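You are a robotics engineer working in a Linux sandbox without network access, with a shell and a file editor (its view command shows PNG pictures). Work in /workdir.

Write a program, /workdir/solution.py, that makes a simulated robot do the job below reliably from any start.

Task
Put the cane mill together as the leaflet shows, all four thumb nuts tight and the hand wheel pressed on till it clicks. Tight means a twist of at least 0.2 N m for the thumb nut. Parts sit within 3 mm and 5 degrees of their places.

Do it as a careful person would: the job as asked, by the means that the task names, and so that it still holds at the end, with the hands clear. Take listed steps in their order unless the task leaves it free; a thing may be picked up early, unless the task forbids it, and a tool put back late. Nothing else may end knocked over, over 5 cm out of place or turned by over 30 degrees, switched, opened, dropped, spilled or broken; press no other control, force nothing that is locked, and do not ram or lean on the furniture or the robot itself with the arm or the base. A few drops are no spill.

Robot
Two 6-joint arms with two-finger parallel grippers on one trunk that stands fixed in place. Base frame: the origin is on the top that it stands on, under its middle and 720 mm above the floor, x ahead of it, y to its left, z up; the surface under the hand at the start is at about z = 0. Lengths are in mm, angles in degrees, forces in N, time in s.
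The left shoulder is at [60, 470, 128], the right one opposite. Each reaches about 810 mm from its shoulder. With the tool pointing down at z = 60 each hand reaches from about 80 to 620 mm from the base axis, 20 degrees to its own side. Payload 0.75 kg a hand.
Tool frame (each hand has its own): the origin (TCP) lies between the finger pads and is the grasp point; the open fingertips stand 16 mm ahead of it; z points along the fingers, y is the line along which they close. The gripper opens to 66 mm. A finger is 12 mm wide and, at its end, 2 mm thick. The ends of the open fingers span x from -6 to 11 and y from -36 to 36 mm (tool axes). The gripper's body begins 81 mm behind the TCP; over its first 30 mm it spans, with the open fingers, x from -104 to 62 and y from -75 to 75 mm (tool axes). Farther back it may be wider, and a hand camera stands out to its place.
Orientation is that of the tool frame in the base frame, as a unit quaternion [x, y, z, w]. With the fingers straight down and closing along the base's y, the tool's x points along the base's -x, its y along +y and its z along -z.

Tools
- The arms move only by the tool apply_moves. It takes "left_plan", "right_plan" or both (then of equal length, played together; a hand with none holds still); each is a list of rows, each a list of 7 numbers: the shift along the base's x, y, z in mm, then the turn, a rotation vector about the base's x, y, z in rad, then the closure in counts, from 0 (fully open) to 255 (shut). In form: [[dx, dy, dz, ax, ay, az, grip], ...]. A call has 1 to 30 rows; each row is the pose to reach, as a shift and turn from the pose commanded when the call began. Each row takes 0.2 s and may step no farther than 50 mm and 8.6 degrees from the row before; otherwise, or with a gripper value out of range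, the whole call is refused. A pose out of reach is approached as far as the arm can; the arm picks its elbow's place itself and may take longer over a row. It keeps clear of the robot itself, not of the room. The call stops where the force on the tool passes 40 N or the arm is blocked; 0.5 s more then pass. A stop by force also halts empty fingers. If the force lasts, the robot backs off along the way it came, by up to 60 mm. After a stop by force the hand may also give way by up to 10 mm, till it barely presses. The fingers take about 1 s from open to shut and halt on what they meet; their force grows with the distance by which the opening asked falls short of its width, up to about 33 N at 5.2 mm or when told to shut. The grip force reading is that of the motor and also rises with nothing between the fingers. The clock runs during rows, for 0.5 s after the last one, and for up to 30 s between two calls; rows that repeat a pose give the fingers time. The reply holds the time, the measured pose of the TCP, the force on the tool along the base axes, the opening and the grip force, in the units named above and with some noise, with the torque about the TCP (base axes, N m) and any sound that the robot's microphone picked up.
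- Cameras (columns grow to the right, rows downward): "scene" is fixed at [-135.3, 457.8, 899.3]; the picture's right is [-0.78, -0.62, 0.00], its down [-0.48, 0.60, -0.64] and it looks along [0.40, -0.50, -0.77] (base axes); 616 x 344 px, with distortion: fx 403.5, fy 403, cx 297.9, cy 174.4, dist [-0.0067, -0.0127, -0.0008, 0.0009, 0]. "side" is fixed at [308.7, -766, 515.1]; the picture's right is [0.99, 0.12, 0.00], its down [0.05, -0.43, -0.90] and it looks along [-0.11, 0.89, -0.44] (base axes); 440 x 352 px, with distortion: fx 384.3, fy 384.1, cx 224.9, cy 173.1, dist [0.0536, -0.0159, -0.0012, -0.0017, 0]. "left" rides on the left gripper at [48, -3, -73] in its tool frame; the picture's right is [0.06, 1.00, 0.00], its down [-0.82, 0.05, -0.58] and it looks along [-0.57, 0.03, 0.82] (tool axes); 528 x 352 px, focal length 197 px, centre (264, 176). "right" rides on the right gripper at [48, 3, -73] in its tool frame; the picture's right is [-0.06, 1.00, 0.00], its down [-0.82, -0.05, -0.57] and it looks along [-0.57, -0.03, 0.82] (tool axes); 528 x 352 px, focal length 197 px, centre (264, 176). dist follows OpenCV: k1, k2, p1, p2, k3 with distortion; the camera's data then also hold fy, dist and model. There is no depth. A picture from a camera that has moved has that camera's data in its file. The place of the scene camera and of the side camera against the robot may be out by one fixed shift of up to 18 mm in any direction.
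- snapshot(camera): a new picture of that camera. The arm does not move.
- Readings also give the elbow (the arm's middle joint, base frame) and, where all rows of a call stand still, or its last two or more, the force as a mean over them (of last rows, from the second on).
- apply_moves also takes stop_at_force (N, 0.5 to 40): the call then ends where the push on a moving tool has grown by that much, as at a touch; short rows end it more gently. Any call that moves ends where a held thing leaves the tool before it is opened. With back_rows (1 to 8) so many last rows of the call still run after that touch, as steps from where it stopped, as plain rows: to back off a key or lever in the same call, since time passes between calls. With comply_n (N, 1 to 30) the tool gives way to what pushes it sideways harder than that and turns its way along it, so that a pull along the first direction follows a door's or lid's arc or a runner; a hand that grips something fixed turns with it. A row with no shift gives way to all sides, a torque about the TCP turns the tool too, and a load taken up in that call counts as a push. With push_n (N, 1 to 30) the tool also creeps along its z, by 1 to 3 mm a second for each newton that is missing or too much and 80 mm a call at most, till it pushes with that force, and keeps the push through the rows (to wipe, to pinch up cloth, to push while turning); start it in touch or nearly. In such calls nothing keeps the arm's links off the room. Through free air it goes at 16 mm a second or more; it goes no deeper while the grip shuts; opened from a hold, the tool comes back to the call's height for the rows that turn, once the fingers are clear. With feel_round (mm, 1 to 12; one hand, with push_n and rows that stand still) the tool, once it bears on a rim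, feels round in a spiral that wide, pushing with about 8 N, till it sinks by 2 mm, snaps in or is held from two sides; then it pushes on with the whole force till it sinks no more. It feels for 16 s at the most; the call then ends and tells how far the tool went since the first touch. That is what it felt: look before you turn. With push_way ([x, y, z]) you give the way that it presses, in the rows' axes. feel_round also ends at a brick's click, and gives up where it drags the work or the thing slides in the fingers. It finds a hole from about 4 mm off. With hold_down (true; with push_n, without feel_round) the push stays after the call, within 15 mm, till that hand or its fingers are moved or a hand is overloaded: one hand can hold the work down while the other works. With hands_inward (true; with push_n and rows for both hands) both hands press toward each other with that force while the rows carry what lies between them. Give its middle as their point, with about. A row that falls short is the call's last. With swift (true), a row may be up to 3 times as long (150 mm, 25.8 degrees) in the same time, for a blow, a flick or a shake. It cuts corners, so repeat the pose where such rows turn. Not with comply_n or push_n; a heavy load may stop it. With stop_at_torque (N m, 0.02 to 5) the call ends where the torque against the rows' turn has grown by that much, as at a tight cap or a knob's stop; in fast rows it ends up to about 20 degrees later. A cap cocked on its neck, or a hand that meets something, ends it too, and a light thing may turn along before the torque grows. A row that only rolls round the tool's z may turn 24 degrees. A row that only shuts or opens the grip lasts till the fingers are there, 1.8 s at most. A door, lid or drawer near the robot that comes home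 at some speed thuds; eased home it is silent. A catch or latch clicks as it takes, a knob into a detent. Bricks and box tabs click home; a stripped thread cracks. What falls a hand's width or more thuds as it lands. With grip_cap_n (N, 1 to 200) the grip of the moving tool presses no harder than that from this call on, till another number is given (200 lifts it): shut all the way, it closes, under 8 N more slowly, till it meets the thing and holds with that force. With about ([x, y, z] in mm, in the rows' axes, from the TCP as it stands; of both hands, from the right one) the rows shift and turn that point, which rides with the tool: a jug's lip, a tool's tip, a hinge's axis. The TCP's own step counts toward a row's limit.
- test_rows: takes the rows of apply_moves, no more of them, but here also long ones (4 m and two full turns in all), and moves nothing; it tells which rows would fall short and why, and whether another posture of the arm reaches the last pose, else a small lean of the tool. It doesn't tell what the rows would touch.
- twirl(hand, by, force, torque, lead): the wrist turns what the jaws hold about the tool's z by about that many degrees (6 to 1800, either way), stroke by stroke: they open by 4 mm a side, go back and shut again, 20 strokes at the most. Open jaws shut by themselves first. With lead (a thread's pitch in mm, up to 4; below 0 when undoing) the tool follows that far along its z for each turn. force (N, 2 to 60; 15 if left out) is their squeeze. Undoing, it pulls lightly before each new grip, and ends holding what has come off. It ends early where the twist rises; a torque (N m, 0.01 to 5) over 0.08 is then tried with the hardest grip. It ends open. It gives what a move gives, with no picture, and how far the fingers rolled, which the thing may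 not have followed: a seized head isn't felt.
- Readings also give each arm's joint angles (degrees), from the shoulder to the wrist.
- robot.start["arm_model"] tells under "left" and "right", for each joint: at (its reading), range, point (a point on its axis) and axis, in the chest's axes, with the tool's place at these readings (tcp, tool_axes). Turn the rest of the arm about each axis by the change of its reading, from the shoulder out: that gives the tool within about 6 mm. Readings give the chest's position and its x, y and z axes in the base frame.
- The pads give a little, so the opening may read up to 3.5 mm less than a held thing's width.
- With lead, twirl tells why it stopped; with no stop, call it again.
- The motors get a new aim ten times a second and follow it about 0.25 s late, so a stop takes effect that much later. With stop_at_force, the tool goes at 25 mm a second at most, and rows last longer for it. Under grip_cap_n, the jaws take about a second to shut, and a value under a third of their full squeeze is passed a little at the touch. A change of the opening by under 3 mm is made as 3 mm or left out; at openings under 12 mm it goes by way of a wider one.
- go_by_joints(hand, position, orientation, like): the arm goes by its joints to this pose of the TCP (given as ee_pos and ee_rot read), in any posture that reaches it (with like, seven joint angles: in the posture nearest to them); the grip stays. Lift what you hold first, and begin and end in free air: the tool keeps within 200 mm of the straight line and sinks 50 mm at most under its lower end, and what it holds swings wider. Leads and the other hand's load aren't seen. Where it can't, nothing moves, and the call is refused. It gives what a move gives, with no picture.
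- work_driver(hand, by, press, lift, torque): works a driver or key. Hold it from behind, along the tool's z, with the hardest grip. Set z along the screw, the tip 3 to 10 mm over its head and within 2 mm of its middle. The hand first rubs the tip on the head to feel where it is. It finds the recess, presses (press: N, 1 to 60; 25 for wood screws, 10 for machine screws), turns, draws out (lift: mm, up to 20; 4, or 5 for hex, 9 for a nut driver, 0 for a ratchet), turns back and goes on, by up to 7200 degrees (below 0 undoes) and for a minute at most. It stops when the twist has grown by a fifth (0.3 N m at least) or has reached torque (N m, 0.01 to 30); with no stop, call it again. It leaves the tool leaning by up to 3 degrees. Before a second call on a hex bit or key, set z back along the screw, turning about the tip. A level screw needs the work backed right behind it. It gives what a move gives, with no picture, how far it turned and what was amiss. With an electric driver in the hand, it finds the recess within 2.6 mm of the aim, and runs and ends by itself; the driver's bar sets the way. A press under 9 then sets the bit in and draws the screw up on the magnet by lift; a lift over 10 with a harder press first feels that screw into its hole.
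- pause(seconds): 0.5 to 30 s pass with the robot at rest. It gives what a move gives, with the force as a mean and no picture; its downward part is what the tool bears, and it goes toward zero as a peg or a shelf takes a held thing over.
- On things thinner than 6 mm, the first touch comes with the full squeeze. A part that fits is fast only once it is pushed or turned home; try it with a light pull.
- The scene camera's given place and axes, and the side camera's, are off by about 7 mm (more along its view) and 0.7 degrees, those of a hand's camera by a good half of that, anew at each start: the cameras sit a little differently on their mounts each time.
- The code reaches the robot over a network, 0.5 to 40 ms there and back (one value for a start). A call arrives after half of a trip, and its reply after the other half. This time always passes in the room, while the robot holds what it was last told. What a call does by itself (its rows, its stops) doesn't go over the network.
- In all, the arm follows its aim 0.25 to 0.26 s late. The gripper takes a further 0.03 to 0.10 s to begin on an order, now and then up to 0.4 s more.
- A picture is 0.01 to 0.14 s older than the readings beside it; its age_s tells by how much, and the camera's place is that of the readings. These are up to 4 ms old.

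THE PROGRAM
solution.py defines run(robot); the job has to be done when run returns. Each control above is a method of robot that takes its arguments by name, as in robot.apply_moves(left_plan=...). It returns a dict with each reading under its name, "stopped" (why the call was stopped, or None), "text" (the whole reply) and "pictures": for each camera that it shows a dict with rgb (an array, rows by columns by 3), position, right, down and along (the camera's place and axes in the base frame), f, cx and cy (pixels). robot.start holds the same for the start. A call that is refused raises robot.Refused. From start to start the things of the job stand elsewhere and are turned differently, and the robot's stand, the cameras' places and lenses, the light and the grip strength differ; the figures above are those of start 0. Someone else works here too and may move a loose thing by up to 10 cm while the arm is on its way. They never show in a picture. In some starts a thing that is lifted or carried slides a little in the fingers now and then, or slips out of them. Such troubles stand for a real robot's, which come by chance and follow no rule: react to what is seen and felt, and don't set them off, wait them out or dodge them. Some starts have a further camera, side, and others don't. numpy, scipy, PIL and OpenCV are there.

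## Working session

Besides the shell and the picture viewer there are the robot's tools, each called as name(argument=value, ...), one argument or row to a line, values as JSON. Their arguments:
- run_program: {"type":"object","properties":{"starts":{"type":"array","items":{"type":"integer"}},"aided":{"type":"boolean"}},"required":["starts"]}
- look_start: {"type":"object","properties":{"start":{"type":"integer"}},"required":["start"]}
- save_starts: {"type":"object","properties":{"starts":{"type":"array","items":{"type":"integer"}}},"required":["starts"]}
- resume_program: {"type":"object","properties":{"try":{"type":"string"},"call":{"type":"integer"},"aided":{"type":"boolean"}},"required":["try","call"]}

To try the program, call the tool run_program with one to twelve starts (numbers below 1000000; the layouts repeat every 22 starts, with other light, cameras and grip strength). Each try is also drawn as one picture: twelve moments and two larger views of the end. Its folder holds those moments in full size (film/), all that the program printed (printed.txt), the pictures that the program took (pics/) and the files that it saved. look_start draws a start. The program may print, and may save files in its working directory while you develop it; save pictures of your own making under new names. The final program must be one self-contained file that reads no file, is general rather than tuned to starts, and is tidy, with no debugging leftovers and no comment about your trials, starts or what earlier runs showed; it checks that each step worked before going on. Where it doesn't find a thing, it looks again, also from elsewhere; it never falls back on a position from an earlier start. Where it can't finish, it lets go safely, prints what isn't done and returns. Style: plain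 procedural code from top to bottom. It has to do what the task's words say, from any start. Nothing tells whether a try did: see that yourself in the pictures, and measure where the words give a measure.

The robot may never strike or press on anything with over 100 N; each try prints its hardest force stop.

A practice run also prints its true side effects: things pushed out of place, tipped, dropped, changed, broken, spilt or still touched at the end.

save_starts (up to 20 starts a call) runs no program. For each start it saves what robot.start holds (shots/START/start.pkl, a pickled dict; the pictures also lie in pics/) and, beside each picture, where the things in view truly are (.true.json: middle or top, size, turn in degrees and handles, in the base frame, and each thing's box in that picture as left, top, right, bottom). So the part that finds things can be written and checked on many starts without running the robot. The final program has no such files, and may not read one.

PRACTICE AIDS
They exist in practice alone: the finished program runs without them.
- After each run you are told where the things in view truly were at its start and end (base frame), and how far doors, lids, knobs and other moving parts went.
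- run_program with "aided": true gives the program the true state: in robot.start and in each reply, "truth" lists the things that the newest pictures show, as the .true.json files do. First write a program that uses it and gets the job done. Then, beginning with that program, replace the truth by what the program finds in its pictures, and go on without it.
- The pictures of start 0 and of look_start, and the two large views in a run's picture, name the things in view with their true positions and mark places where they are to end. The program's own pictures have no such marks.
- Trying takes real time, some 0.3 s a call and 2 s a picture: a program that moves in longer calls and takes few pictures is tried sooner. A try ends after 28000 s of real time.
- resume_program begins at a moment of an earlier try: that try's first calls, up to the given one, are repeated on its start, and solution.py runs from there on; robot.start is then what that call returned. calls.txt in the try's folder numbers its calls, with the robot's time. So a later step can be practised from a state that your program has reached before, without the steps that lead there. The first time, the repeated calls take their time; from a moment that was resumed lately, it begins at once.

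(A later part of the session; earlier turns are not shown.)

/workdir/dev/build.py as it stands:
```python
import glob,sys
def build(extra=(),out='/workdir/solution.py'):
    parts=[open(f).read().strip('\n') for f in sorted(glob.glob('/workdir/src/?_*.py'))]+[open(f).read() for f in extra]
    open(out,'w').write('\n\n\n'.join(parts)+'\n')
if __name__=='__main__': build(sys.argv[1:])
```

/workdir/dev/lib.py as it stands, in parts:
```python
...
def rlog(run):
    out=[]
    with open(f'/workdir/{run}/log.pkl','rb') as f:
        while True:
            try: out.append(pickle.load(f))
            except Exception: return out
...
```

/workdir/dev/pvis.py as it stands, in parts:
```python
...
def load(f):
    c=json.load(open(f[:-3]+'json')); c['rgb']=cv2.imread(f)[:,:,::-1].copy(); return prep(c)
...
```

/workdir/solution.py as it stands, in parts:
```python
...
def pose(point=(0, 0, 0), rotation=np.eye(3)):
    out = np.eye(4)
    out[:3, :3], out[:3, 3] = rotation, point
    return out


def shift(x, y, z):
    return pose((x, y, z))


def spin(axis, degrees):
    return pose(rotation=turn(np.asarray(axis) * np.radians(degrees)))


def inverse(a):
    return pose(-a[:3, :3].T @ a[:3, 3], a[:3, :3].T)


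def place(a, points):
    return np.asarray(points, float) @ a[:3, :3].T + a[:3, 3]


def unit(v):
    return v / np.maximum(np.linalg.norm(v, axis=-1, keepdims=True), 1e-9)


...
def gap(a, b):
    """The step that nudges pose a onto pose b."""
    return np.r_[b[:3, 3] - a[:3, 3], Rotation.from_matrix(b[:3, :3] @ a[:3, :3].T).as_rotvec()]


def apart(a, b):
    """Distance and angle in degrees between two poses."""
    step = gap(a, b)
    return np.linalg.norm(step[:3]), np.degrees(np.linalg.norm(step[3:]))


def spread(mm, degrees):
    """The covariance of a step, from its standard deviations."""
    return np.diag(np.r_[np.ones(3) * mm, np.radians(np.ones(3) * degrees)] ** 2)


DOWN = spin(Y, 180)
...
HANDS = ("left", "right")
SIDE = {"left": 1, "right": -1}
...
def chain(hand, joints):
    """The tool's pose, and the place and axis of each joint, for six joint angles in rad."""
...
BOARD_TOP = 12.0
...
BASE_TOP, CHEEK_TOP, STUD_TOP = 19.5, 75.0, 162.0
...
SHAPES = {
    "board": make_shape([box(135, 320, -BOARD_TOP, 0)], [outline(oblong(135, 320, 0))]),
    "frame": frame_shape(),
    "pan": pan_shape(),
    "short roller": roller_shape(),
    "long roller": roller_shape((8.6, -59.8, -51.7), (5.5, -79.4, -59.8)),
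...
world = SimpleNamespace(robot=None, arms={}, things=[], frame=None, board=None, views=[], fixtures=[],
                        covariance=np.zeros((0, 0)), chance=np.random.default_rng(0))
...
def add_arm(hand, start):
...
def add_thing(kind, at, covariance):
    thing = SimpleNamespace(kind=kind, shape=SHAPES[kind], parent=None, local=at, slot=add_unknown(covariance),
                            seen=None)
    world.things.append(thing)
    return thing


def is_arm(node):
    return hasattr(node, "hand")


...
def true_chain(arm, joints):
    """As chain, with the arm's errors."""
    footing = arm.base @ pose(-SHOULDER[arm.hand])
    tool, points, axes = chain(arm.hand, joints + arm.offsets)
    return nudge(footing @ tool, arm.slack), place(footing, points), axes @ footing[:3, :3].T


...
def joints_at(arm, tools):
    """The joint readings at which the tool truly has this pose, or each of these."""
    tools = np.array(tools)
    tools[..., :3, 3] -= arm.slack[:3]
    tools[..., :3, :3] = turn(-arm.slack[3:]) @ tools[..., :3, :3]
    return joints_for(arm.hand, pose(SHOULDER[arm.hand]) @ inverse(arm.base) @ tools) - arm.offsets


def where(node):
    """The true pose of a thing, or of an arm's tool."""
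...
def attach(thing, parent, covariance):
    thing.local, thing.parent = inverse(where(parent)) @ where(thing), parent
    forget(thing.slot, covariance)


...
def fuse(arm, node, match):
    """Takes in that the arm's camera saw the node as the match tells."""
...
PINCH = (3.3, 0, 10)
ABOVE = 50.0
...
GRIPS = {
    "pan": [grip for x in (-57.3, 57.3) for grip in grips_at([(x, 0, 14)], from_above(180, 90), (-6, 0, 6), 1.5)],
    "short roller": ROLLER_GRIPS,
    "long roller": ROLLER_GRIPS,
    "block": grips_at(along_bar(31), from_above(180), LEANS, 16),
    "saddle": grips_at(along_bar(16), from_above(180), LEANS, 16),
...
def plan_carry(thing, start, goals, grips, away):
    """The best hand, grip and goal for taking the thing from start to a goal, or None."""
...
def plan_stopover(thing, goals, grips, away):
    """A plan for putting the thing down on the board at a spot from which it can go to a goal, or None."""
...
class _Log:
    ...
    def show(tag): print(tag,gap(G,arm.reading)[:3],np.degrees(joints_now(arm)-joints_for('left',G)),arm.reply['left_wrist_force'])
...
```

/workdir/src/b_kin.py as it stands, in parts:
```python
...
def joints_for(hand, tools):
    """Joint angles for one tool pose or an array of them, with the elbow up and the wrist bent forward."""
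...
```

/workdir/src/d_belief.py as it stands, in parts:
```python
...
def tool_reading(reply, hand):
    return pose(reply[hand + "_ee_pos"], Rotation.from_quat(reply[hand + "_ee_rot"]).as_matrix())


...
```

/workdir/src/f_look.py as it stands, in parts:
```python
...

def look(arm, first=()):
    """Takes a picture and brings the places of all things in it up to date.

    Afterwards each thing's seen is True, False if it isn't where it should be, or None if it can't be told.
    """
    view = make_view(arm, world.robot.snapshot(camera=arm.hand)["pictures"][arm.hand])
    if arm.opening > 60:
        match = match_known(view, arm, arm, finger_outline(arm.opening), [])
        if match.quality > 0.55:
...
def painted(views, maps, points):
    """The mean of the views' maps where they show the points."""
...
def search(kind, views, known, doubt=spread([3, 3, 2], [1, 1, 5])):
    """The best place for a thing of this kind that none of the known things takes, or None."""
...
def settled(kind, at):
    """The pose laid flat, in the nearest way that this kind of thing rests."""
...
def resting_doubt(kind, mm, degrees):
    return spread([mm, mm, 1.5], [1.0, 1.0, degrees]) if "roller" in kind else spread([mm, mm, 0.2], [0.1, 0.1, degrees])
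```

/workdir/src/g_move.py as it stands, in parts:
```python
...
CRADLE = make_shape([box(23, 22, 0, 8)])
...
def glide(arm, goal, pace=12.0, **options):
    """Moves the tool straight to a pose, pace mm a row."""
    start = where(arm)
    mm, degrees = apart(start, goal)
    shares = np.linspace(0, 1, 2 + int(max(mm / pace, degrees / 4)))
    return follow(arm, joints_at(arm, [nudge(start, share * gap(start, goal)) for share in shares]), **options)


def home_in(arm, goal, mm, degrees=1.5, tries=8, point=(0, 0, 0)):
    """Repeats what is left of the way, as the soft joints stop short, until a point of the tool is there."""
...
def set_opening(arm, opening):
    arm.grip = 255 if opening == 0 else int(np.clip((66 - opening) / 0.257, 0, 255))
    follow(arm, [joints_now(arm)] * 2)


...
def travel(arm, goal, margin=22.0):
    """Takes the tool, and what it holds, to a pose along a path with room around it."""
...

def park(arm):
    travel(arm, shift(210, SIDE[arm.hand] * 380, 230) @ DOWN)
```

```bash
cd /workdir && df -h . | tail -1 && python3 - <<'E'
import re
p='src/f_look.py'; s=open(p).read()
s=s.replace("def look(arm, first=()):","def look(arm):")
open(p,'w').write(s)
E
cat > src/i_find.py <<'E'
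# ---------------------------------------------------------------- finding the parts

KIT = ("wheel", "cover", "saddle", "saddle", "nut", "nut", "nut", "nut", "pan", "short roller", "short roller",
       "block", "block")
VIEWPOINTS = ((200, 170, 230, -65, 10), (290, 170, 210, -120, 5), (230, 270, 140, -85, 0),
              (185, 240, 150, 0, -14), (210, 190, 150, 80, -5), (190, 90, 225, -15, -14))


def viewpoint(arm, x, y, z, yaw, pitch):
    side = SIDE[arm.hand]
    return shift(x, side * y, z) @ spin(Z, side * yaw) @ spin(Y, -pitch) @ DOWN


def find_frame(arm, view):
    found = search("frame", [view], [], spread([8, 8, 10], [3, 3, 7]))
    if found:
        world.frame = add_thing("frame", settled("frame", found.at), resting_doubt("frame", 30, 10))
        fuse(arm, world.frame, found.match)
        world.board = add_thing("board", where(world.frame) @ shift(-45, 0, 0), spread([8, 8, 0.05], [0.02, 0.02, 1.5]))


def fresh(views):
    """The views, with their places worked out from what is now known of the arms."""
    for view in views:
        view.at = true_chain(view.arm, view.joints)[0] @ view.arm.mount
    return views


def survey():
    for arm in world.arms.values():
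        for spot in VIEWPOINTS:
            travel(arm, viewpoint(arm, *spot))
            view = look(arm)
            if world.frame is None:
                find_frame(arm, view)
        park(arm)
    views = fresh(world.views)
    for kind in KIT:
        found = search(kind, views, world.things)
        if found is None:
            raise RuntimeError(f"no {kind} is to be seen")
        add_thing(kind, settled(kind, found.at), resting_doubt(kind, 2, 2))
    rollers = [thing for thing in world.things if thing.kind == "short roller"]
    steel = [view.colours["steel"] for view in views]
    longer = max(rollers, key=lambda roller: painted(
        views, steel, place(where(roller), np.outer(range(-76, -55, 2), Z))).mean())
    longer.kind, longer.shape = "long roller", SHAPES["long roller"]
    for roller in rollers:
        world.fixtures.append((CRADLE, pose([*where(roller)[:2, 3], BOARD_TOP], where(world.board)[:3, :3])))
E
cat > src/j_task.py <<'E'
# ---------------------------------------------------------------- handling

def use(arm):
    """Gets the other arm out of the way."""
    for other in world.arms.values():
        if other is not arm and apart(where(other), rest_pose(other))[0] > 40:
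            park(other)


def pick_up(thing, plan):
    """Tells whether the thing is in the hand afterwards."""
    arm, grip = plan.arm, plan.grip

    def over(height):
        return shift(0, 0, height) @ where(thing) @ grip.at

    use(arm)
    set_opening(arm, grip.width + 20)
    travel(arm, over(ABOVE))
    look(arm)
    if not thing.seen:
        return False
    home_in(arm, over(22), 3)
    look(arm)
    if not thing.seen:
        return False
    home_in(arm, over(8), 2, point=PINCH)
    home_in(arm, over(0), 1.3, point=PINCH)
    set_opening(arm, 0)
    attach(thing, arm, spread(1.5, 2.5))
    glide(arm, shift(0, 0, ABOVE) @ where(arm))
    look(arm)
    return thing.seen


def let_go(arm, thing, parent, away, doubt):
    set_opening(arm, arm.opening + 12)
    attach(thing, parent, doubt)
    start = where(arm)
    for share in (0.15, 0.4, 1):
        glide(arm, pose(share * away) @ start)
    look(arm)


def press(arm, way, force, rows=3, **options):
    ahead = chain(arm.hand, joints_at(arm, pose(20 * way) @ where(arm)))[0]
    arm.reply = call("apply_moves", **{arm.hand + "_plan": [[0, 0, 0, 0, 0, 0, arm.grip]] * rows}, push_n=force,
                     push_way=list(unit(ahead[:3, 3] - arm.reading[:3, 3])), **options)


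def make_step(name, kind, seat, turns, entry, drop=0.0):
    return SimpleNamespace(name=name, kind=kind, seats=[seat @ spin(Z, turn) for turn in turns], entry=entry, drop=drop,
                           thing=None)


LYING = spin(X, -90)
STEPS = [make_step("juice pan", "pan", shift(0, 0, BASE_TOP), (0, 180), 143),
         make_step("short roller", "short roller", shift(0, 0, CHEEK_TOP) @ LYING, range(0, 360, 10), 108),
         make_step("right block", "block", shift(0, -40, CHEEK_TOP), (0, 180), 87, 4),
         make_step("left block", "block", shift(0, 40, CHEEK_TOP), (0, 180), 87, 4),
         make_step("long roller", "long roller", shift(0, 0, 117) @ LYING, range(0, 360, 10), 66),
         make_step("left saddle", "saddle", shift(0, 40, 117), (0, 180), 45, 10),
         make_step("right saddle", "saddle", shift(0, -40, 117), (0, 180), 45, 10),
         make_step("cover", "cover", shift(0, 0, 141), (0, 180), 21)]


def set_down(thing, plan):
    arm = plan.arm

    def over(height):
        return shift(0, 0, height) @ plan.goal @ inverse(thing.local)

    travel(arm, over(ABOVE))
    look(arm)
    for height, mm in ((20, 3), (8, 2), (0, 1.5)):
        home_in(arm, over(height), mm, tries=4)
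    let_go(arm, thing, None, ABOVE * Z, resting_doubt(thing.kind, 2, 3))


def fit(step):
    frame = where(world.frame)
    goals, away = [frame @ shift(0, 0, step.drop) @ seat for seat in step.seats], (step.entry + 12 - step.drop) * Z
    thing = min((thing for thing in world.things if thing.kind == step.kind and thing.parent is None),
                key=lambda thing: apart(where(thing), goals[0])[0])
    grips = GRIPS[step.kind]
    plan = plan_carry(thing, where(thing), goals, grips, away)
    if plan is None:
        plan = plan_stopover(thing, goals, grips, away)
        if not pick_up(thing, plan):
            raise RuntimeError("pick")
        set_down(thing, plan)
        plan = plan_carry(thing, where(thing), goals, grips, away)
    seat, arm = shift(0, 0, -step.drop) @ inverse(frame) @ plan.goal, plan.arm
    if not pick_up(thing, plan):
        raise RuntimeError("pick")

    def over(height):
        return where(world.frame) @ shift(0, 0, height) @ seat @ inverse(thing.local)

    travel(arm, over(step.entry + 15))
    look(arm)
    home_in(arm, over(step.entry + 6), 1.5, point=thing.local[:3, 3])
    look(arm)
    if step.kind in ("block", "saddle", "cover"):
        home_in(arm, over(step.entry + 3), 0.8, 0.7, point=thing.local[:3, 3])
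        press(arm, -Z, 6, feel_round=4)
    else:
        for height in np.linspace(step.entry, 8, int(step.entry / 14)):
            home_in(arm, over(height), 2, tries=3, point=thing.local[:3, 3])
        look(arm)
        home_in(arm, over(1), 1.2, tries=4, point=thing.local[:3, 3])
    look(arm)
    let_go(arm, thing, world.frame, away, spread([1.5, 1.5, 4], 2))
    step.thing = thing


def run(robot):
    world.robot = robot
    for hand in HANDS:
        add_arm(hand, robot.start)
    for arm in world.arms.values():
        x, y, z = arm.reading[:3, 3]
        glide(arm, pose([min(x, 240), y, max(z, 250)], arm.reading[:3, :3]), 25)
    for arm in world.arms.values():
        park(arm)
    survey()
    assemble()


def assemble():
    for step in STEPS:
        if step.thing is None:
            fit(step)
    for arm in world.arms.values():
        park(arm)
E
python3 - <<'E'
p='/workdir/src/g_move.py'; s=open(p).read()
s=s.replace('''def park(arm):
    travel(arm, shift(210, SIDE[arm.hand] * 380, 230) @ DOWN)''','''def rest_pose(arm):
    return shift(210, SIDE[arm.hand] * 380, 230) @ DOWN


def park(arm):
    travel(arm, rest_pose(arm))''')
open(p,'w').write(s)
E
cat > dev/hooks.py <<'E'
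import pickle as _pickle, time as _time, sys as _sys, os as _os
np.set_printoptions(precision=1, suppress=True, linewidth=200)
_N=[0]; _T0=_time.time(); _OUT=open('trace.txt','w'); _LOOKS=open('looks.pkl','wb')
def _say(*a): print(f'{_N[0]:4d} {_time.time()-_T0:4.0f}s',*a,file=_OUT,flush=True)
def _rel(t):
    T=inverse(where(world.frame))@where(t)
    if t.kind in('nut','wheel') or 'roller' in t.kind: return f'{T[:3,3]} ax{np.degrees(T[:3,2])}'
    return f'{T[:3,3]} tilt{np.degrees(T[:2,2])} yaw {(np.degrees(np.arctan2(T[1,0],T[0,0]))+90)%180-90:.1f}'
def _held():
    return ' '.join(f'{t.kind}{_rel(t)}' for t in world.things if is_arm(t.parent))
class _Log:
    def __init__(s,robot): s._r=robot; s.start=robot.start; s.Refused=robot.Refused
    def __getattr__(s,name):
        def call(**kw):
            r=getattr(s._r,name)(**kw)
            if name!='test_rows': _N[0]+=1
            s.last=r; return r
        return call
_KEYS=('clock','left','right','chest')
_call=call
def call(name,**kw):
    r=_call(name,**kw); hs=[h for h in HANDS if h+'_plan' in kw or kw.get('hand')==h]
    opts={k:(np.round(v,2).tolist() if k in('push_way','about') else v) for k,v in kw.items() if not k.endswith('_plan')}
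    notes=[l for l in r['text'].split('\n') if not l.startswith(_KEYS)]
    for h in hs or HANDS[:1]:
        rows=kw.get(h+'_plan',[[0]*7]); a=world.arms[h]
        _say('   ',name[:5],h[0],len(rows),np.array(rows[-1][:3],float),'->',where(a)[:3,3],'F',np.array(r[h+'_wrist_force']),'w',a.opening,r[h+'_finger_force'],opts or '',_held(),r['stopped'] or '',' | '.join(notes))
    return r
_look=look
def look(arm,*a,**k):
    v=_look(arm,*a,**k)
    _pickle.dump((_N[0],arm.hand,v.at,v.focal,v.centre,[(t.kind,where(t),t.seen) for t in world.things],where(arm),arm.opening),_LOOKS); _LOOKS.flush()
    _say('LOOK',arm.hand[0],' '.join(f"{t.kind[:2]}{'+' if t.seen else '-'}{t.match.quality*100:.0f}{'*' if t.parent is arm else ''}" for t in world.things if t.seen is not None),_held())
    return v
def _wrap(name,show=lambda r,a:''):
    if name not in globals(): return
    f=globals()[name]
    def g(*a,**k):
        t=_time.time(); r=f(*a,**k); _say(name.upper(),f'{_time.time()-t:.1f}s',show(r,a)); return r
    globals()[name]=g
def _plan(p,a): return p and f"{p.arm.hand} cost {p.cost:.1f} grip {p.grip.cost:.1f} z{(p.goal@p.grip.at)[:3,2]*57.3} goal {p.goal[:3,3]}"
_wrap('plan_stopover',_plan)
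_wrap('search',lambda r,a:f'{a[0]} '+(f'{r.quality:.2f} {r.at[:3,3]} {r.at[:3,2]}' if r else 'none'))
_wrap('pick_up',lambda r,a:f'{r} {a[0].kind} {_plan(a[1],0)} slip {gap(inverse(a[1].grip.at),a[0].local)*[1,1,1,57.3,57.3,57.3]}')
_wrap('let_go',lambda r,a:f'{a[1].kind} {a[1].seen} {_rel(a[1])} frame {where(world.frame)[:3,3]}')
def _checkpoint():
    keep={k:v for k,v in vars(world).items() if k not in('robot','views')}
    for t in world.things: t.match=None
    _pickle.dump((keep,[s.thing for s in STEPS],_N[0]),open(f'cp{_N[0]}.pkl','wb'))
_fit=fit
def fit(step,*a):
    _checkpoint(); _say('STEP',step.name)
    if globals().get('_STOP')==step.name: raise SystemExit
    return _fit(step,*a)
_run=run
def run(robot):
    robot=_Log(robot)
    try:
        if globals().get('_RESUME'):
            keep,things,_N[0]=_pickle.load(open(_RESUME,'rb')); vars(world).update(keep); world.robot=robot
            for s,t in zip(STEPS,things): s.thing=t
            for t in world.things: t.shape=SHAPES[t.kind]
            assemble()
        else: _run(robot)
    except SystemExit: pass
    except Exception:
        import traceback; _say(traceback.format_exc()); print(traceback.format_exc()[-600:])
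    _say('END')
E
cat > dev/mk.sh <<'E'
#!/bin/bash
# usage: mk.sh [checkpoint|-] [stop step]
cd /workdir; : > /tmp/opts.py
[ -n "$1" ] && [ "$1" != - ] && echo "_RESUME='/workdir/runs/$1'" >> /tmp/opts.py
[ -n "$2" ] && echo "_STOP='$2'" >> /tmp/opts.py
python3 dev/build.py dev/hooks.py /tmp/opts.py $3 && python3 -m py_compile solution.py && rm -rf __pycache__
E
chmod +x dev/mk.sh; dev/mk.sh - "left block"
```

```text
/dev/vda        252G  3.4G   78G   5% /
```

run_program(
  starts=[0],
)

```text
start 0: the program ran to its end; ended at 202 s after 138 calls; force stops 0; side effects: mill block1 is still touched; picture: runs/014_start0/film.png
truly, at the start (base frame, mm): cane mill frame middle [266.0, -3.0, 93.0], turned -94.0 degrees; short roller middle [127.0, 234.0, 35.0], turned -4.0 degrees; long roller middle [201.0, 227.0, 35.0], turned -4.0 degrees; juice pan middle [307.0, 155.0, 24.0], turned -94.0 degrees; nylon block middle [321.0, 284.0, 33.0], turned -94.0 degrees; brass saddle middle [286.0, -157.0, 24.0], turned -94.0 degrees; nylon block middle [317.0, 229.0, 33.0], turned -94.0 degrees; brass saddle middle [152.0, -148.0, 24.0], turned -94.0 degrees; mill cover middle [283.0, -260.0, 23.0], turned -94.0 degrees; thumb nut middle [131.0, 96.0, 20.0], turned -94.0 degrees; thumb nut middle [127.0, 36.0, 20.0], turned -94.0 degrees; thumb nut middle [123.0, -24.0, 20.0], turned -94.0 degrees; thumb nut middle [119.0, -84.0, 20.0], turned -94.0 degrees; hand wheel middle [140.0, -252.0, 41.0], turned -94.0 degrees; cane mill leaflet middle [497.0, 23.0, 333.0], turned -88.0 degrees; cane mill board middle [222.0, 0.0, 12.0], turned -94.0 degrees
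truly, at the end (base frame, mm): cane mill frame middle [266.0, -3.0, 93.0], turned -94.0 degrees; short roller middle [267.0, 4.0, 86.0], turned -3.0 degrees; long roller middle [201.0, 226.0, 35.0], turned -4.0 degrees; juice pan middle [266.0, -4.0, 44.0], turned -93.0 degrees; nylon block middle [320.0, 284.0, 33.0], turned -94.0 degrees; brass saddle middle [286.0, -157.0, 24.0], turned -94.0 degrees; nylon block middle [313.0, 233.0, 73.0], turned -93.0 degrees; brass saddle middle [152.0, -148.0, 24.0], turned -94.0 degrees; mill cover middle [283.0, -260.0, 23.0], turned -94.0 degrees; thumb nut middle [131.0, 96.0, 20.0], turned -94.0 degrees; thumb nut middle [127.0, 36.0, 20.0], turned -94.0 degrees; thumb nut middle [123.0, -24.0, 20.0], turned -94.0 degrees; thumb nut middle [119.0, -84.0, 20.0], turned -94.0 degrees; hand wheel middle [140.0, -252.0, 41.0], turned -94.0 degrees; cane mill board middle [222.0, 0.0, 12.0], turned -94.0 degrees; cane mill leaflet middle [497.0, 23.0, 333.0], turned -88.0 degrees
Traceback (most recent call last):
  File "solution.py", line 1276, in run
    else: _run(robot)
          ~~~~^^^^^^^
  File "solution.py", line 1202, in run
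    assemble()
    ~~~~~~~~^^
  File "solution.py", line 1208, in assemble
    fit(step)
    ~~~^^^^^^
  File "solution.py", line 1266, in fit
    return _fit(step,*a)
  File "solution.py", line 1170, in fit
    raise RuntimeError("pick")
RuntimeError: pick
```

```bash
cd /workdir && cat runs/014_start0/trace.txt | cut -c1-210 | grep -v '^ *[0-9]* *[0-9]*s     apply . [0-9][0-9] ' | sed -n '1,200p'
```

```text
   1    1s     apply l 8 [-182.3    0.    12.7] -> [244.1 357.2 254.4] F [ 3.6 -0.3  2.5] w 65.9 0.2    
   2    1s     apply r 2 [-47.1  -0.    0. ] -> [238.9 -30.2 262.3] F [ 4.7 10.8  5. ] w 65.9 0.1    
   3    1s     apply l 4 [-33.1  22.8 -24.1] -> [209.1 377.6 231.1] F [4.1 0.2 1.7] w 65.9 0.0    
   6    4s LOOK l  
   6    9s SEARCH 5.4s frame 0.63 [271.8  -4.5  12.5] [0. 0. 1.]
   8   12s LOOK l fr+67 bo+71 
   9   12s     apply l 9 [-61.1 103.9 -69.5] -> [232.3 270.5 144.4] F [ 3.6 -4.5  0.9] w 65.9 0.0    
  10   13s LOOK l fr+73 bo+69 
  12   15s LOOK l bo+71 
  14   16s LOOK l bo+65 
  16   18s LOOK l fr+64 bo+70 
  19   21s LOOK r fr+66 bo+63 
  21   22s LOOK r fr+68 bo+62 
  22   23s     apply r 8 [ -59.3 -105.7  -67.2] -> [ 231.5 -269.8  143.6] F [4.1 4.  1.9] w 65.9 0.0    
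  23   24s LOOK r fr+72 bo+62 
  25   25s LOOK r bo+79 
  27   27s LOOK r bo+79 
  29   28s LOOK r fr+71 bo+78 
  30   34s SEARCH 4.5s wheel 0.75 [ 144.6 -247.3   11.8] [ 0. -0.  1.]
  30   37s SEARCH 3.0s cover 0.78 [ 287.3 -256.1   12.6] [0. 0. 1.]
  30   38s SEARCH 1.5s saddle 0.82 [ 155.9 -144.1   12.4] [ 0. -0.  1.]
  30   39s SEARCH 1.3s saddle 0.82 [ 290.7 -152.8   12.6] [-0. -0.  1.]
  30   40s SEARCH 0.4s nut 0.82 [122.2 -79.5  10.7] [0. 0. 1.]
  30   40s SEARCH 0.3s nut 0.81 [129.1  39.6  10.2] [0. 0. 1.]
  30   40s SEARCH 0.3s nut 0.80 [133.2  97.9  10.9] [0. 0. 1.]
  30   41s SEARCH 0.2s nut 0.76 [126.  -19.6  11.4] [ 0. -0.  1.]
  30   43s SEARCH 2.0s pan 0.80 [311.1 156.1   7.2] [-0.   0.1  1. ]
  30   46s SEARCH 3.7s short roller 0.54 [128.4 232.4  34.5] [0.1 1.  0. ]
  30   50s SEARCH 3.6s short roller 0.54 [202.7 239.8  33.2] [0.1 1.  0. ]
  30   51s SEARCH 1.6s block 0.76 [322.8 288.9  12.4] [-0. -0.  1.]
  30   53s SEARCH 1.5s block 0.67 [319.2 233.7  13.1] [-0. -0.  1.]
  30   53s STEP juice pan
  31   57s     apply l 1 [0. 0. 0.] -> [205.6 379.2 232. ] F [ 2.3  0.9 -0.1] w 21.0 0.1    
  33   59s LOOK l bo+77 pa+70 sh+55 lo+49 
  34   60s     apply l 3 [  2.   -2.5 -27.3] -> [255.4 159.5  61.8] F [-0.6 -0.6  2.5] w 21.0 0.0    
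  35   60s     apply l 1 [-1.   4.9 -3.7] -> [254.8 164.1  55.9] F [ 0.2 -1.6  1.6] w 21.0 0.0    
  36   61s LOOK l pa+68 sh+56 
  37   61s     apply l 1 [ -0.2   1.  -11.2] -> [255.  165.4  46.5] F [ 0.2 -0.7  3.1] w 21.0 0.1    
  38   61s     apply l 1 [-0.6 -0.8 -2.5] -> [255.5 164.8  43.7] F [-0.2 -0.1  2.5] w 21.0 0.1    
  39   61s     apply l 1 [-1.1 -0.1 -7.6] -> [256.1 166.9  37.1] F [1.  0.2 2.7] w 21.0 0.1    
  40   62s     apply l 1 [-1.7 -2.3 -1. ] -> [253.7 167.1  33.3] F [-0.5  3.9  1.3] w 21.2 0.7    
  41   62s     apply l 1 [ 0.7 -2.6  2.7] -> [252.3 165.8  33.5] F [-2.3  4.4  1.1] w 21.0 0.1    
  42   62s     apply l 1 [ 2.1 -1.3  2.5] -> [253.7 164.   35.1] F [-2.7  4.  -0.3] w 21.0 0.1    
  43   63s     apply l 1 [0. 0. 0.] -> [254.2 163.7  35.3] F [-1.3  0.6 -0.5] w 2.1 33.3    
  44   64s     apply l 5 [-0.2 -0.6 49.6] -> [253.  165.9  78.4] F [ 0.4  0.5 -4.4] w 2.1 32.9  pan[ 30.2 160.7  42.4] tilt[ 0.6 -0.5] yaw -0.4  
  45   65s LOOK l pa+72* sh+56 lo+48 pan[ 30.1 160.1  42.2] tilt[-1.   0.4] yaw -0.5
  45   65s PICK_UP 11.4s True pan left cost 5.8 grip 0.0 z[  0.1  -0.  -57.3] goal [269.8   0.9  31.8] slip [-0.2  0.1 -1.1  1.6  1.   0.2]
  47   68s LOOK l fr+64 bo+78 nu+78 nu+74 nu+78 nu+75 pa+74* pan[  2.8  -8.1 186.3] tilt[-0.9  0.6] yaw -0.7
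  48   68s     apply l 2 [ -2.1   7.6 -16.9] -> [212.2   3.9 191.9] F [  3.  -10.4   2.1] w 2.1 33.1  pan[ -0.9  -3.1 154.6] tilt[ 0.3 -1.3] yaw -0.6  
  49   69s     apply l 2 [ 0.9  3.  13.6] -> [212.4   7.9 202.9] F [ 0.9 -4.3 -2.5] w 2.1 32.4  pan[ -1.    1.5 165.4] tilt[ 0.5 -0.7] yaw 0.2  
  50   69s     apply l 1 [ 0.7 -1.1  2.6] -> [213.2   6.8 205.4] F [ 0.7 -2.3 -3.3] w 2.1 32.4  pan[  0.1   0.3 168.4] tilt[ 0.  -0.1] yaw 0.4  
  51   70s LOOK l fr+64 bo+81 nu+70 nu+80 nu+72 pa+72* lo+55 pan[ -0.2   0.3 167.5] tilt[-0.2 -0.2] yaw 0.3
  52   70s     apply l 1 [ 0.3  0.1 -4.8] -> [213.7   4.8 203.5] F [  3.7 -12.1   2.5] w 2.1 32.7  pan[  0.9  -1.9 166.5] tilt[-0.5  0.6] yaw 0.3  
  53   70s     apply l 1 [-0.5  1.9 -3.5] -> [212.4   6.7 199.6] F [  3.8 -12.8   2.4] w 2.1 33.0  pan[ -0.8  -0.3 162.1] tilt[0.1 0.2] yaw -0.2  
  54   71s     apply l 2 [  0.7   0.  -14.6] -> [212.3   7.6 184.7] F [  3.6 -11.3   1.3] w 2.1 32.7  pan[ -1.    0.6 147.1] tilt[ 0.1 -0.1] yaw -0.3  
  55   71s     apply l 2 [  0.9  -0.8 -14.7] -> [212.7   7.1 172. ] F [ 2.6 -9.8  1.4] w 2.1 33.3  pan[ -0.6   0.2 134.4] tilt[0.  0.2] yaw -0.2  
  56   71s     apply l 1 [ 0.6 -0.4 -2. ] -> [213.6   7.4 171. ] F [ 1. -6.  0.] w 2.1 33.2  pan[  0.3   0.6 133.5] tilt[-0.   0.1] yaw -0.2  
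  57   72s     apply l 2 [ -0.3  -0.6 -16. ] -> [213.8   7.3 156.6] F [ 1.9 -8.8  1.3] w 2.1 33.3  pan[  0.5   0.6 119.2] tilt[-0.   0.1] yaw -0.0  
  58   72s     apply l 2 [ -0.6  -0.6 -16.6] -> [214.    6.8 145.5] F [ 1.  -5.1  0.5] w 2.1 32.8  pan[  0.9   0.2 108.2] tilt[-0.2  0.4] yaw 0.1  
  59   73s     apply l 1 [-0.8 -0.2 -5.5] -> [213.5   7.6 140.4] F [ 0.9 -3.5  1.8] w 2.1 32.6  pan[  0.2   1.  103.1] tilt[-0.1  0.2] yaw 0.1  
  60   73s     apply l 2 [ -0.2  -0.9 -15.4] -> [214.1   6.5 129.4] F [ 0.1 -0.4  1.9] w 2.1 33.1  pan[ 1.  -0.2 92.3] tilt[-0.4  0.7] yaw 0.1  
  61   73s     apply l 1 [-0.8  0.1 -4.4] -> [213.1   8.1 121.8] F [-0.5  5.5 -0.6] w 2.1 32.9  pan[-0.4  2.1 84. ] tilt[ 0.2 -0.4] yaw 0.4  
  62   74s     apply l 1 [ 0.2 -1.5  3.3] -> [212.6   8.6 121.6] F [-2.4  6.8 -2.4] w 2.1 32.6  pan[-1.   2.5 83.6] tilt[ 0.4 -0.8] yaw 0.2  
  63   74s     apply l 1 [  0.7  -1.9 -11.5] -> [215.    4.1 115.8] F [ 0.5 -1.1  1.4] w 2.1 33.4  pan[ 2.  -2.6 78.7] tilt[-0.4  0.7] yaw 0.2  
  64   75s     apply l 1 [-1.7  2.6 -5.8] -> [214.6   5.8 110.8] F [ 0.5 -0.9  1.2] w 2.1 33.1  pan[ 1.5 -0.7 73.5] tilt[-0.3  0.2] yaw 0.2  
  65   75s     apply l 2 [ -1.3   0.9 -15.7] -> [212.9   7.9  97.5] F [ 0.8 -0.8  2. ] w 2.1 32.9  pan[-0.5  1.2 60. ] tilt[0.1 0. ] yaw -0.1  
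  66   76s     apply l 1 [ 0.4 -1.3 -2.5] -> [213.    7.7  93.8] F [-0.8 -0.8  2. ] w 2.1 32.5  pan[-0.4  1.  56.3] tilt[-0. -0.] yaw -0.1  
  67   76s     apply l 2 [  0.4  -1.  -13.8] -> [213.7   5.2  80.1] F [0.5 0.1 2.3] w 2.1 33.3  pan[ 0.3 -1.5 42.4] tilt[ 0.2 -0. ] yaw -0.2  
  68   77s     apply l 2 [ -0.3   1.5 -15.1] -> [214.    6.3  64.7] F [ 1.1 -0.5  1.8] w 2.1 32.9  pan[ 0.7 -0.3 27.3] tilt[-0.2  0.1] yaw 0.0  
  69   78s LOOK l fr+72 bo+81 nu+78 nu+78 lo+65 pan[ 1.1  0.6 26.3] tilt[0.2 0.1] yaw -0.0
  70   78s     apply l 1 [-1.3 -0.6 -6. ] -> [213.8   5.7  58.6] F [0.4 0.5 3.1] w 2.1 33.3  pan[ 0.4 -0.7 21.1] tilt[0.1 0.1] yaw -0.0  
  71   79s LOOK l fr+66 nu+77 nu+76 lo+61 pan[ 0.3 -0.5 20.9] tilt[0.1 0. ] yaw -0.1
  72   80s     apply l 1 [0. 0. 0.] -> [213.1   6.5  55.8] F [-0.4  3.5  0.6] w 14.1 0.2  pan[-0.4  0.3 18.2] tilt[ 0.3 -0.4] yaw -0.1  
  73   80s     apply l 2 [ 0.  -0.1 23.2] -> [211.9   9.3  64.3] F [ 0.6  1.1 -2.8] w 14.1 0.1    
  74   81s     apply l 5 [ 1.3 -3.1 53.5] -> [212.7   6.2 116.6] F [ 0.  -2.2 -3.4] w 14.1 0.1    
  75   82s     apply l 8 [ 0.7 -0.3 94.2] -> [213.5   3.  223.7] F [-3.1 10.  -3.6] w 14.1 0.0    
  76   82s LOOK l fr+67 bo+77 nu+82 nu+71 nu+79 nu+74 pa+81 
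  76   82s LET_GO 3.1s pan True [ 1.   1.  20.2] tilt[ 2.4 -2.4] yaw 1.6 frame [269.8   0.6  12.2]
  76   82s STEP short roller
  77   84s     apply l 1 [0. 0. 0.] -> [213.7   2.2 222.7] F [-3.3 10.6 -4. ] w 57.5 0.0    
  79   87s     apply l 6 [-13.5  43.  -26.6] -> [127.9 234.5 100.4] F [ 1.9 -5.4  0. ] w 57.5 0.0    
  80   88s LOOK l fr+68 bo+81 nu+80 nu+82 nu+71 sh+64 lo+63 bl+70 
  81   88s     apply l 3 [  0.8  -2.1 -32.3] -> [127.8 232.1  72. ] F [ 1.1 -1.6  1.8] w 57.5 0.0    
  82   88s     apply l 1 [ 0.4  1.1 -4.9] -> [127.4 233.1  66.3] F [0.7 0.6 2.2] w 57.5 0.1    
  83   89s LOOK l fr+72 bo+82 nu+78 nu+80 nu+65 sh+60 lo+62 
  84   89s     apply l 2 [  0.9  -0.4 -13.7] -> [127.7 233.2  53. ] F [ 1.  -0.3  2.7] w 57.5 0.1    
  85   90s     apply l 1 [ 0.6  0.2 -7.8] -> [127.9 232.6  45.5] F [ 0.6 -0.3  2.1] w 57.5 0.0    
  86   90s     apply l 1 [0. 0. 0.] -> [128.1 233.3  44.9] F [ 0.3 -1.   7.5] w 37.4 32.8    
  87   92s     apply l 5 [-0.1 -0.2 49.8] -> [126.6 240.2  84.9] F [ 0.3 -1.4 -9. ] w 37.4 32.8  short roller[-157.   229.2   63.9] ax[ 0.1 57.3  1.7]  
  88   93s LOOK l fr+76 bo+78 nu+80 nu+83 nu+71 sh+61* lo+58 short roller[-157.1  229.2   63. ] ax[ 0.  57.3  0.8]
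  88   93s PICK_UP 9.2s True short roller left cost 2.9 grip 0.0 z[  0.1  -0.1 -57.3] goal [269.6   0.8  87.2] slip [-0.4  0.1 -0.1 -0.1 -1.  -0.1]
  90   95s LOOK l fr+70 bo+80 nu+80 nu-76 nu+78 pa+78 sh+64* short roller[  1.7 -10.5 200.3] ax[-0.  57.3 -0.2]
  91   96s     apply l 2 [ -1.3  10.7 -11.5] -> [269.8   0.1 193.8] F [  6.6 -15.9  -0.5] w 37.4 32.8  short roller[  0.7  -2.3 171.8] ax[ 0.1 57.3  1.3]  
  92   96s     apply l 2 [-0.7  2.7 17.1] -> [269.4   4.  208.6] F [  3.8 -10.9  -3.9] w 37.4 33.3  short roller[  0.3   1.4 186.6] ax[-0.  57.3  0.4]  
  93   97s     apply l 1 [-0.4 -1.3  2.4] -> [269.3   4.4 209.9] F [ 0.5 -1.4 -7.7] w 37.4 32.7  short roller[  0.2   1.8 187.9] ax[-0.  57.3  0.4]  
  94   97s     apply l 1 [-0.3 -1.7  1.1] -> [270.5   2.1 213.3] F [  4.2 -11.4  -2. ] w 37.4 33.3  short roller[  1.6  -0.6 191.4] ax[-0.  57.3 -0.5]  
  95   97s     apply l 1 [-1.5  0.6 -2.4] -> [269.7   2.6 212.6] F [ 3.1 -8.3 -3.7] w 37.4 33.2  short roller[  0.7  -0.1 190.7] ax[-0.  57.3 -0.3]  
  96   98s     apply l 1 [-0.7  0.1 -1.7] -> [269.8   3.3 211.9] F [ 2.4 -7.2 -4.2] w 37.4 32.7  short roller[  0.8   0.6 190. ] ax[-0.1 57.3 -0.1]  
  97   98s LOOK l fr+62 bo+79 nu+79 nu+75 nu+81 sh+61* short roller[  0.8   0.2 189.4] ax[-0.  57.3 -0. ]
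  98   99s     apply l 1 [-0.8 -0.2 -6.4] -> [268.7   4.  202.8] F [ 1.1 -3.5 -7.2] w 37.4 32.9  short roller[ -0.5   1.3 180.9] ax[ 0.1 57.3  0.5]  
  99   99s     apply l 1 [ 0.3 -1.3  2.1] -> [269.7   2.4 203. ] F [  7.6 -13.1  -1.7] w 37.4 32.3  short roller[  0.6  -0.3 181.1] ax[ 0.1 57.3 -0.1]  
 100  100s     apply l 1 [-0.6  0.3  1.9] -> [269.5   2.8 203.2] F [ 2.2 -5.6 -6.7] w 37.4 33.0  short roller[  0.4   0.1 181.3] ax[ 0.1 57.3  0.1]  
 101  100s     apply l 2 [ -0.4  -0.1 -14.9] -> [269.2   2.8 191.8] F [  7.6 -15.4  -1.1] w 37.4 32.9  short roller[  0.1   0.1 169.9] ax[-0.4 57.3 -0.1]  
 102  100s     apply l 1 [-0.1 -0.1 -3.6] -> [269.2   2.6 191. ] F [  6.1 -13.1  -0.3] w 37.4 33.1  short roller[  0.2  -0.1 169.1] ax[-0.4 57.3 -0.2]  
 103  101s     apply l 1 [-0.1  0.1 -2.8] -> [269.2   3.2 187.4] F [  6.5 -14.3  -0.2] w 37.4 32.6  short roller[  0.    0.5 165.5] ax[ 0.1 57.3  0.1]  
 104  101s     apply l 2 [ -0.1  -0.5 -15.8] -> [268.8   3.  168.6] F [  7.4 -15.2  -1.7] w 37.4 33.0  short roller[ -0.4   0.3 146.7] ax[ 0.1 57.3  0.1]  
 105  102s     apply l 1 [ 0.4 -0.3  2.9] -> [268.3   4.2 169. ] F [ 2.3 -4.1 -6.8] w 37.4 33.8  short roller[ -1.    1.5 147.1] ax[ 0.1 57.3  0.3]  
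 106  102s     apply l 1 [ 0.9 -1.5  2.5] -> [267.8   3.2 173.8] F [ 0.8 -0.6 -8.4] w 37.4 32.8  short roller[ -1.5   0.4 151.9] ax[ 0.2 57.3 -0.2]  
 107  103s     apply l 2 [  1.4  -0.5 -18.9] -> [269.1   1.  158.9] F [  5.8 -11.9  -2.8] w 37.4 33.0  short roller[  0.   -1.8 137. ] ax[ 0.2 57.3 -0.5]  
 108  103s     apply l 1 [ 0.1  1.7 -4. ] -> [268.9   2.5 156.1] F [  4.8 -10.3  -3.2] w 37.4 32.7  short roller[ -0.2  -0.2 134.2] ax[-0.2 57.3 -0.1]  
 109  103s     apply l 2 [  0.3   0.2 -17.8] -> [268.5   3.4 136.3] F [  5.3 -11.6  -3.4] w 37.4 33.5  short roller[ -0.8   0.8 114.4] ax[-0.  57.3  0.2]  
 110  104s     apply l 1 [ 0.8 -0.8  2. ] -> [267.8   4.1 136.5] F [ 0.  -0.6 -7. ] w 37.4 32.8  short roller[ -1.6   1.5 114.6] ax[ 0.2 57.3  0.4]  
 111  104s     apply l 1 [ 1.5 -1.5  1.8] -> [268.4   3.2 136.7] F [ 1.3 -4.5 -6.3] w 37.4 32.9  short roller[ -0.9   0.6 114.8] ax[ 0.3 57.3  0.1]  
 112  104s     apply l 2 [  0.9  -0.6 -15.1] -> [269.4   0.9 127.5] F [  5.  -10.2  -3.1] w 37.4 32.9  short roller[  0.3  -1.8 105.7] ax[ 0.3 57.3 -0.6]  
 113  105s     apply l 1 [-0.1  1.7 -6. ] -> [268.5   3.  119.6] F [  3.9 -10.5  -3.2] w 37.4 33.4  short roller[-0.9  0.4 97.7] ax[-0.1 57.3 -0.1]  
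 114  105s     apply l 1 [ 0.9 -0.4  2. ] -> [268.2   4.8 122.1] F [-1.5  4.  -7.7] w 37.4 33.1  short roller[ -1.3   2.2 100.2] ax[-0.2 57.3  0.4]  
 115  105s     apply l 2 [  1.2  -2.3 -17.2] -> [270.   -0.1 115.1] F [ 1.7 -2.2 -2.9] w 37.4 33.7  short roller[ 0.9 -2.8 93.3] ax[-0.1 57.3 -1.3]  
 116  106s     apply l 1 [ -0.6   2.6 -10.3] -> [269.5   2.1 108.3] F [-0.3 -0.4 -2.4] w 37.4 33.5  short roller[ 0.2 -0.5 86.4] ax[ 0.1 57.3 -0.3]  
 117  106s     apply l 1 [-0.1  0.4 -3.4] -> [268.8   2.9 103.6] F [-2.5  2.6 -4.7] w 37.4 33.2  short roller[-0.6  0.4 81.7] ax[ 0.1 57.3  0.2]  
 118  107s LOOK l fr+68 bo+76 wh+59 co+66 sa+67 nu+83 sh+56* short roller[-0.4  0.3 82. ] ax[ 0.2 57.3 -0. ]
 119  107s     apply l 1 [ 0.3 -0.4 -5.9] -> [270.3   2.6  99.4] F [ 0.4  1.2 -2.7] w 37.4 33.1  short roller[ 0.8 -0.2 77.6] ax[ 0.2 57.3  0.2]  
 120  108s     apply l 1 [-0.8  0.2 -1.5] -> [269.9   2.3  96.8] F [ 2.7 -6.6  4.7] w 37.4 33.2  short roller[ 0.4 -0.6 74.9] ax[ 0.2 57.3 -0.2]  
 121  109s     apply l 1 [-0.4  0.5  1.1] -> [269.9   2.3  96.8] F [ 1.6 -3.9  0.7] w 37.4 33.2  short roller[ 0.4 -0.6 74.9] ax[ 0.2 57.3 -0.2]  
 122  110s     apply l 1 [-0.4  0.5  1.1] -> [269.7   3.5  97. ] F [ 0.5 -1.5 -2.2] w 37.4 33.0  short roller[ 0.1  0.7 75.1] ax[-0.3 57.3  0.1]  
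 123  111s LOOK l fr+65 bo+76 wh+61 co+68 sa+71 nu+83 sh+63* short roller[-0.1  1.  74.9] ax[-0.3 57.3  0.1]
 124  112s     apply l 1 [0. 0. 0.] -> [269.5   4.1  96.6] F [-0.9 -2.7 -1.4] w 49.4 0.0  short roller[-0.2  1.3 74.8] ax[-0.3 57.3  0.1]  
 125  112s     apply l 2 [ 0. -0. 18.] -> [268.8   6.2 108.1] F [-0.2  0.8 -3.6] w 49.4 0.1    
 126  112s     apply l 4 [ 0.8 -2.1 36.5] -> [270.3   2.  141.5] F [ 0.  -1.  -4.1] w 49.4 0.1    
 127  113s     apply l 7 [-0.3  2.1 75.1] -> [270.    2.5 231.3] F [-6.7 10.9 -4.7] w 49.4 0.0    
 128  114s LOOK l fr+67 bo+82 sa+72 nu+79 nu+74 nu+79 pa+78 sh+61 
 128  114s LET_GO 2.9s short roller True [-0.1  1.7 75.4] ax[-0.8 57.3 -0.2] frame [269.7   1.   12. ]
 128  114s STEP right block
 129  114s     apply l 1 [0. 0. 0.] -> [270.9   1.3 229.5] F [ 2.3 -5.4  3.6] w 36.3 0.1    
 131  116s LOOK l fr+66 bo+80 lo+55 bl+81 
 132  117s     apply l 4 [  0.2  -3.4 -36.4] -> [333.6 232.7  73.7] F [1.1 0.3 2.5] w 36.3 0.2    
 133  118s LOOK l bo+80 lo+54 bl-78 bl+77 
 134  118s     apply l 2 [ -2.2   0.3 -14.9] -> [332.1 234.3  58.3] F [0.8 0.2 3.1] w 36.3 0.0    
 135  118s     apply l 1 [-0.6 -1.2 -7.5] -> [331.2 233.5  50.5] F [ 1.5 -0.2  2.7] w 36.3 0.0    
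 136  119s     apply l 1 [0. 0. 0.] -> [331.4 233.8  49.5] F [0.5 1.1 3.6] w 14.9 33.4    
 137  121s     apply l 5 [ 0.3 -0.2 49.8] -> [327.2 237.1  88.9] F [ 1.7  0.3 -4.3] w 14.9 33.0  block[ 30.2 238.9  39.2] tilt[ 1.2 -1.1] yaw 0.2  
 138  121s LOOK l fr+68 bo+81 bl+76 bl-71* block[ 30.5 238.8  38.9] tilt[ 1.1 -1.2] yaw 0.1
 138  121s PICK_UP 7.8s False block left cost 7.3 grip 2.0 z[ 23.4  -1.3 -52.3] goal [267.2 -39.   90.9] slip [ 0.5  0.7 -1.  -0.  -0.1  0.1]
 138  121s Traceback (most recent call last):
  File "solution.py", line 1276, in run
    else: _run(robot)
          ~~~~^^^^^^^
  File "solution.py", line 1202, in run
    assemble()
    ~~~~~~~~^^
  File "solution.py", line 1208, in assemble
    fit(step)
    ~~~^^^^^^
  File "solution.py", line 1266, in fit
    return _fit(step,*a)
  File "solution.py", line 1170, in fit
    raise RuntimeError("pick")
RuntimeError: pick

 138  121s END
```

```bash
cd /workdir && cat > /tmp/a2.py <<'E'
import sys; sys.path.insert(0,'/workdir/dev')
from lib import *
for s in (0,1):
    log=rlog(f'runs/012_start{s}'); D=np.load(f'runs/012_start{s}/steps.npy')
    single=[(kw,r) for n,kw,r in log[1:] if len(list(kw.values())[0])==1]
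    print(len(single))
    for b in range(4):
        h=HANDS[b//2]; rs=[r for kw,r in single[70*b:70*b+70]]; d=D[b]
        lag=np.cumsum(d[:,:6],0)-np.cumsum(d[:,6:],0); tau=[]
        for r in rs:
            T,P,A=chain(h,joints_for(h,tool_reading(r,h)))
            tau.append(np.cross(A,T[:3,3]-P)@np.array(r[h+'_wrist_force'])/1000+A@np.array(r[h+'_moment']))
        tau=np.array(tau); out=[]
        for j in range(6):
            A=np.c_[lag[:,j],np.ones(70),np.cumsum(d[:,6+j])]; c=np.linalg.lstsq(A,tau[:,j],rcond=None)[0]
            out.append([c[0],np.corrcoef(lag[:,j],tau[:,j])[0,1],np.percentile(tau[:,j],8),np.percentile(tau[:,j],92)])
        print(s,h,'K(Nm/deg)',np.array(out)[:,0],'corr',np.array(out)[:,1],'\n     lo',np.array(out)[:,2],'hi',np.array(out)[:,3])
E
python3 /tmp/a2.py
```

```text
280
0 left K(Nm/deg) [-0.48 -0.58 -1.47  0.03 -1.7  -0.16] corr [-0.54 -0.49 -0.21  0.05 -0.35 -0.66] 
     lo [-0.45 -0.96 -2.63 -0.17 -2.33 -0.09] hi [0.47 1.55 2.05 0.16 1.57 0.09]
0 left K(Nm/deg) [-0.49 -0.62 -2.64 -0.1  -0.07 -0.11] corr [-0.69 -0.48 -0.79 -0.11 -0.03 -0.63] 
     lo [-0.32 -0.69 -1.74 -0.25 -1.08 -0.08] hi [0.35 0.87 1.82 0.23 0.92 0.07]
0 right K(Nm/deg) [-0.54  0.11 -3.38 -0.02  0.91 -0.21] corr [-0.56  0.08 -0.77 -0.06  0.14 -0.79] 
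     lo [-0.43 -0.97 -3.11 -0.15 -2.55 -0.1 ] hi [0.32 1.68 3.15 0.15 2.35 0.1 ]
0 right K(Nm/deg) [-0.52 -0.55 -2.86 -0.28 -2.33 -0.16] corr [-0.66 -0.39 -0.83 -0.29 -0.36 -0.72] 
     lo [-0.28 -0.59 -1.88 -0.27 -1.24 -0.11] hi [0.33 1.06 2.06 0.22 1.12 0.11]
280
1 left K(Nm/deg) [-0.47 -0.48 -1.49  0.02 -0.8  -0.16] corr [-0.47 -0.4  -0.31  0.04 -0.17 -0.69] 
     lo [-0.34 -1.12 -2.42 -0.15 -2.1  -0.08] hi [0.43 1.59 2.15 0.18 1.49 0.08]
1 left K(Nm/deg) [-0.47 -0.63 -3.01  0.03 -0.5  -0.09] corr [-0.69 -0.49 -0.85  0.04 -0.15 -0.48] 
     lo [-0.29 -0.63 -1.77 -0.24 -1.03 -0.08] hi [0.31 0.86 1.65 0.25 0.77 0.08]
1 right K(Nm/deg) [-0.29  0.1  -1.97 -0.12  0.37 -0.19] corr [-0.36  0.09 -0.58 -0.2   0.04 -0.8 ] 
     lo [-0.35 -0.85 -2.5  -0.17 -2.21 -0.09] hi [0.36 1.26 2.54 0.16 1.91 0.1 ]
1 right K(Nm/deg) [-0.54 -0.59 -3.17 -0.43 -1.78 -0.13] corr [-0.69 -0.46 -0.87 -0.43 -0.38 -0.61] 
     lo [-0.28 -0.59 -1.75 -0.19 -1.13 -0.09] hi [0.3  0.81 1.83 0.22 1.03 0.09]
```

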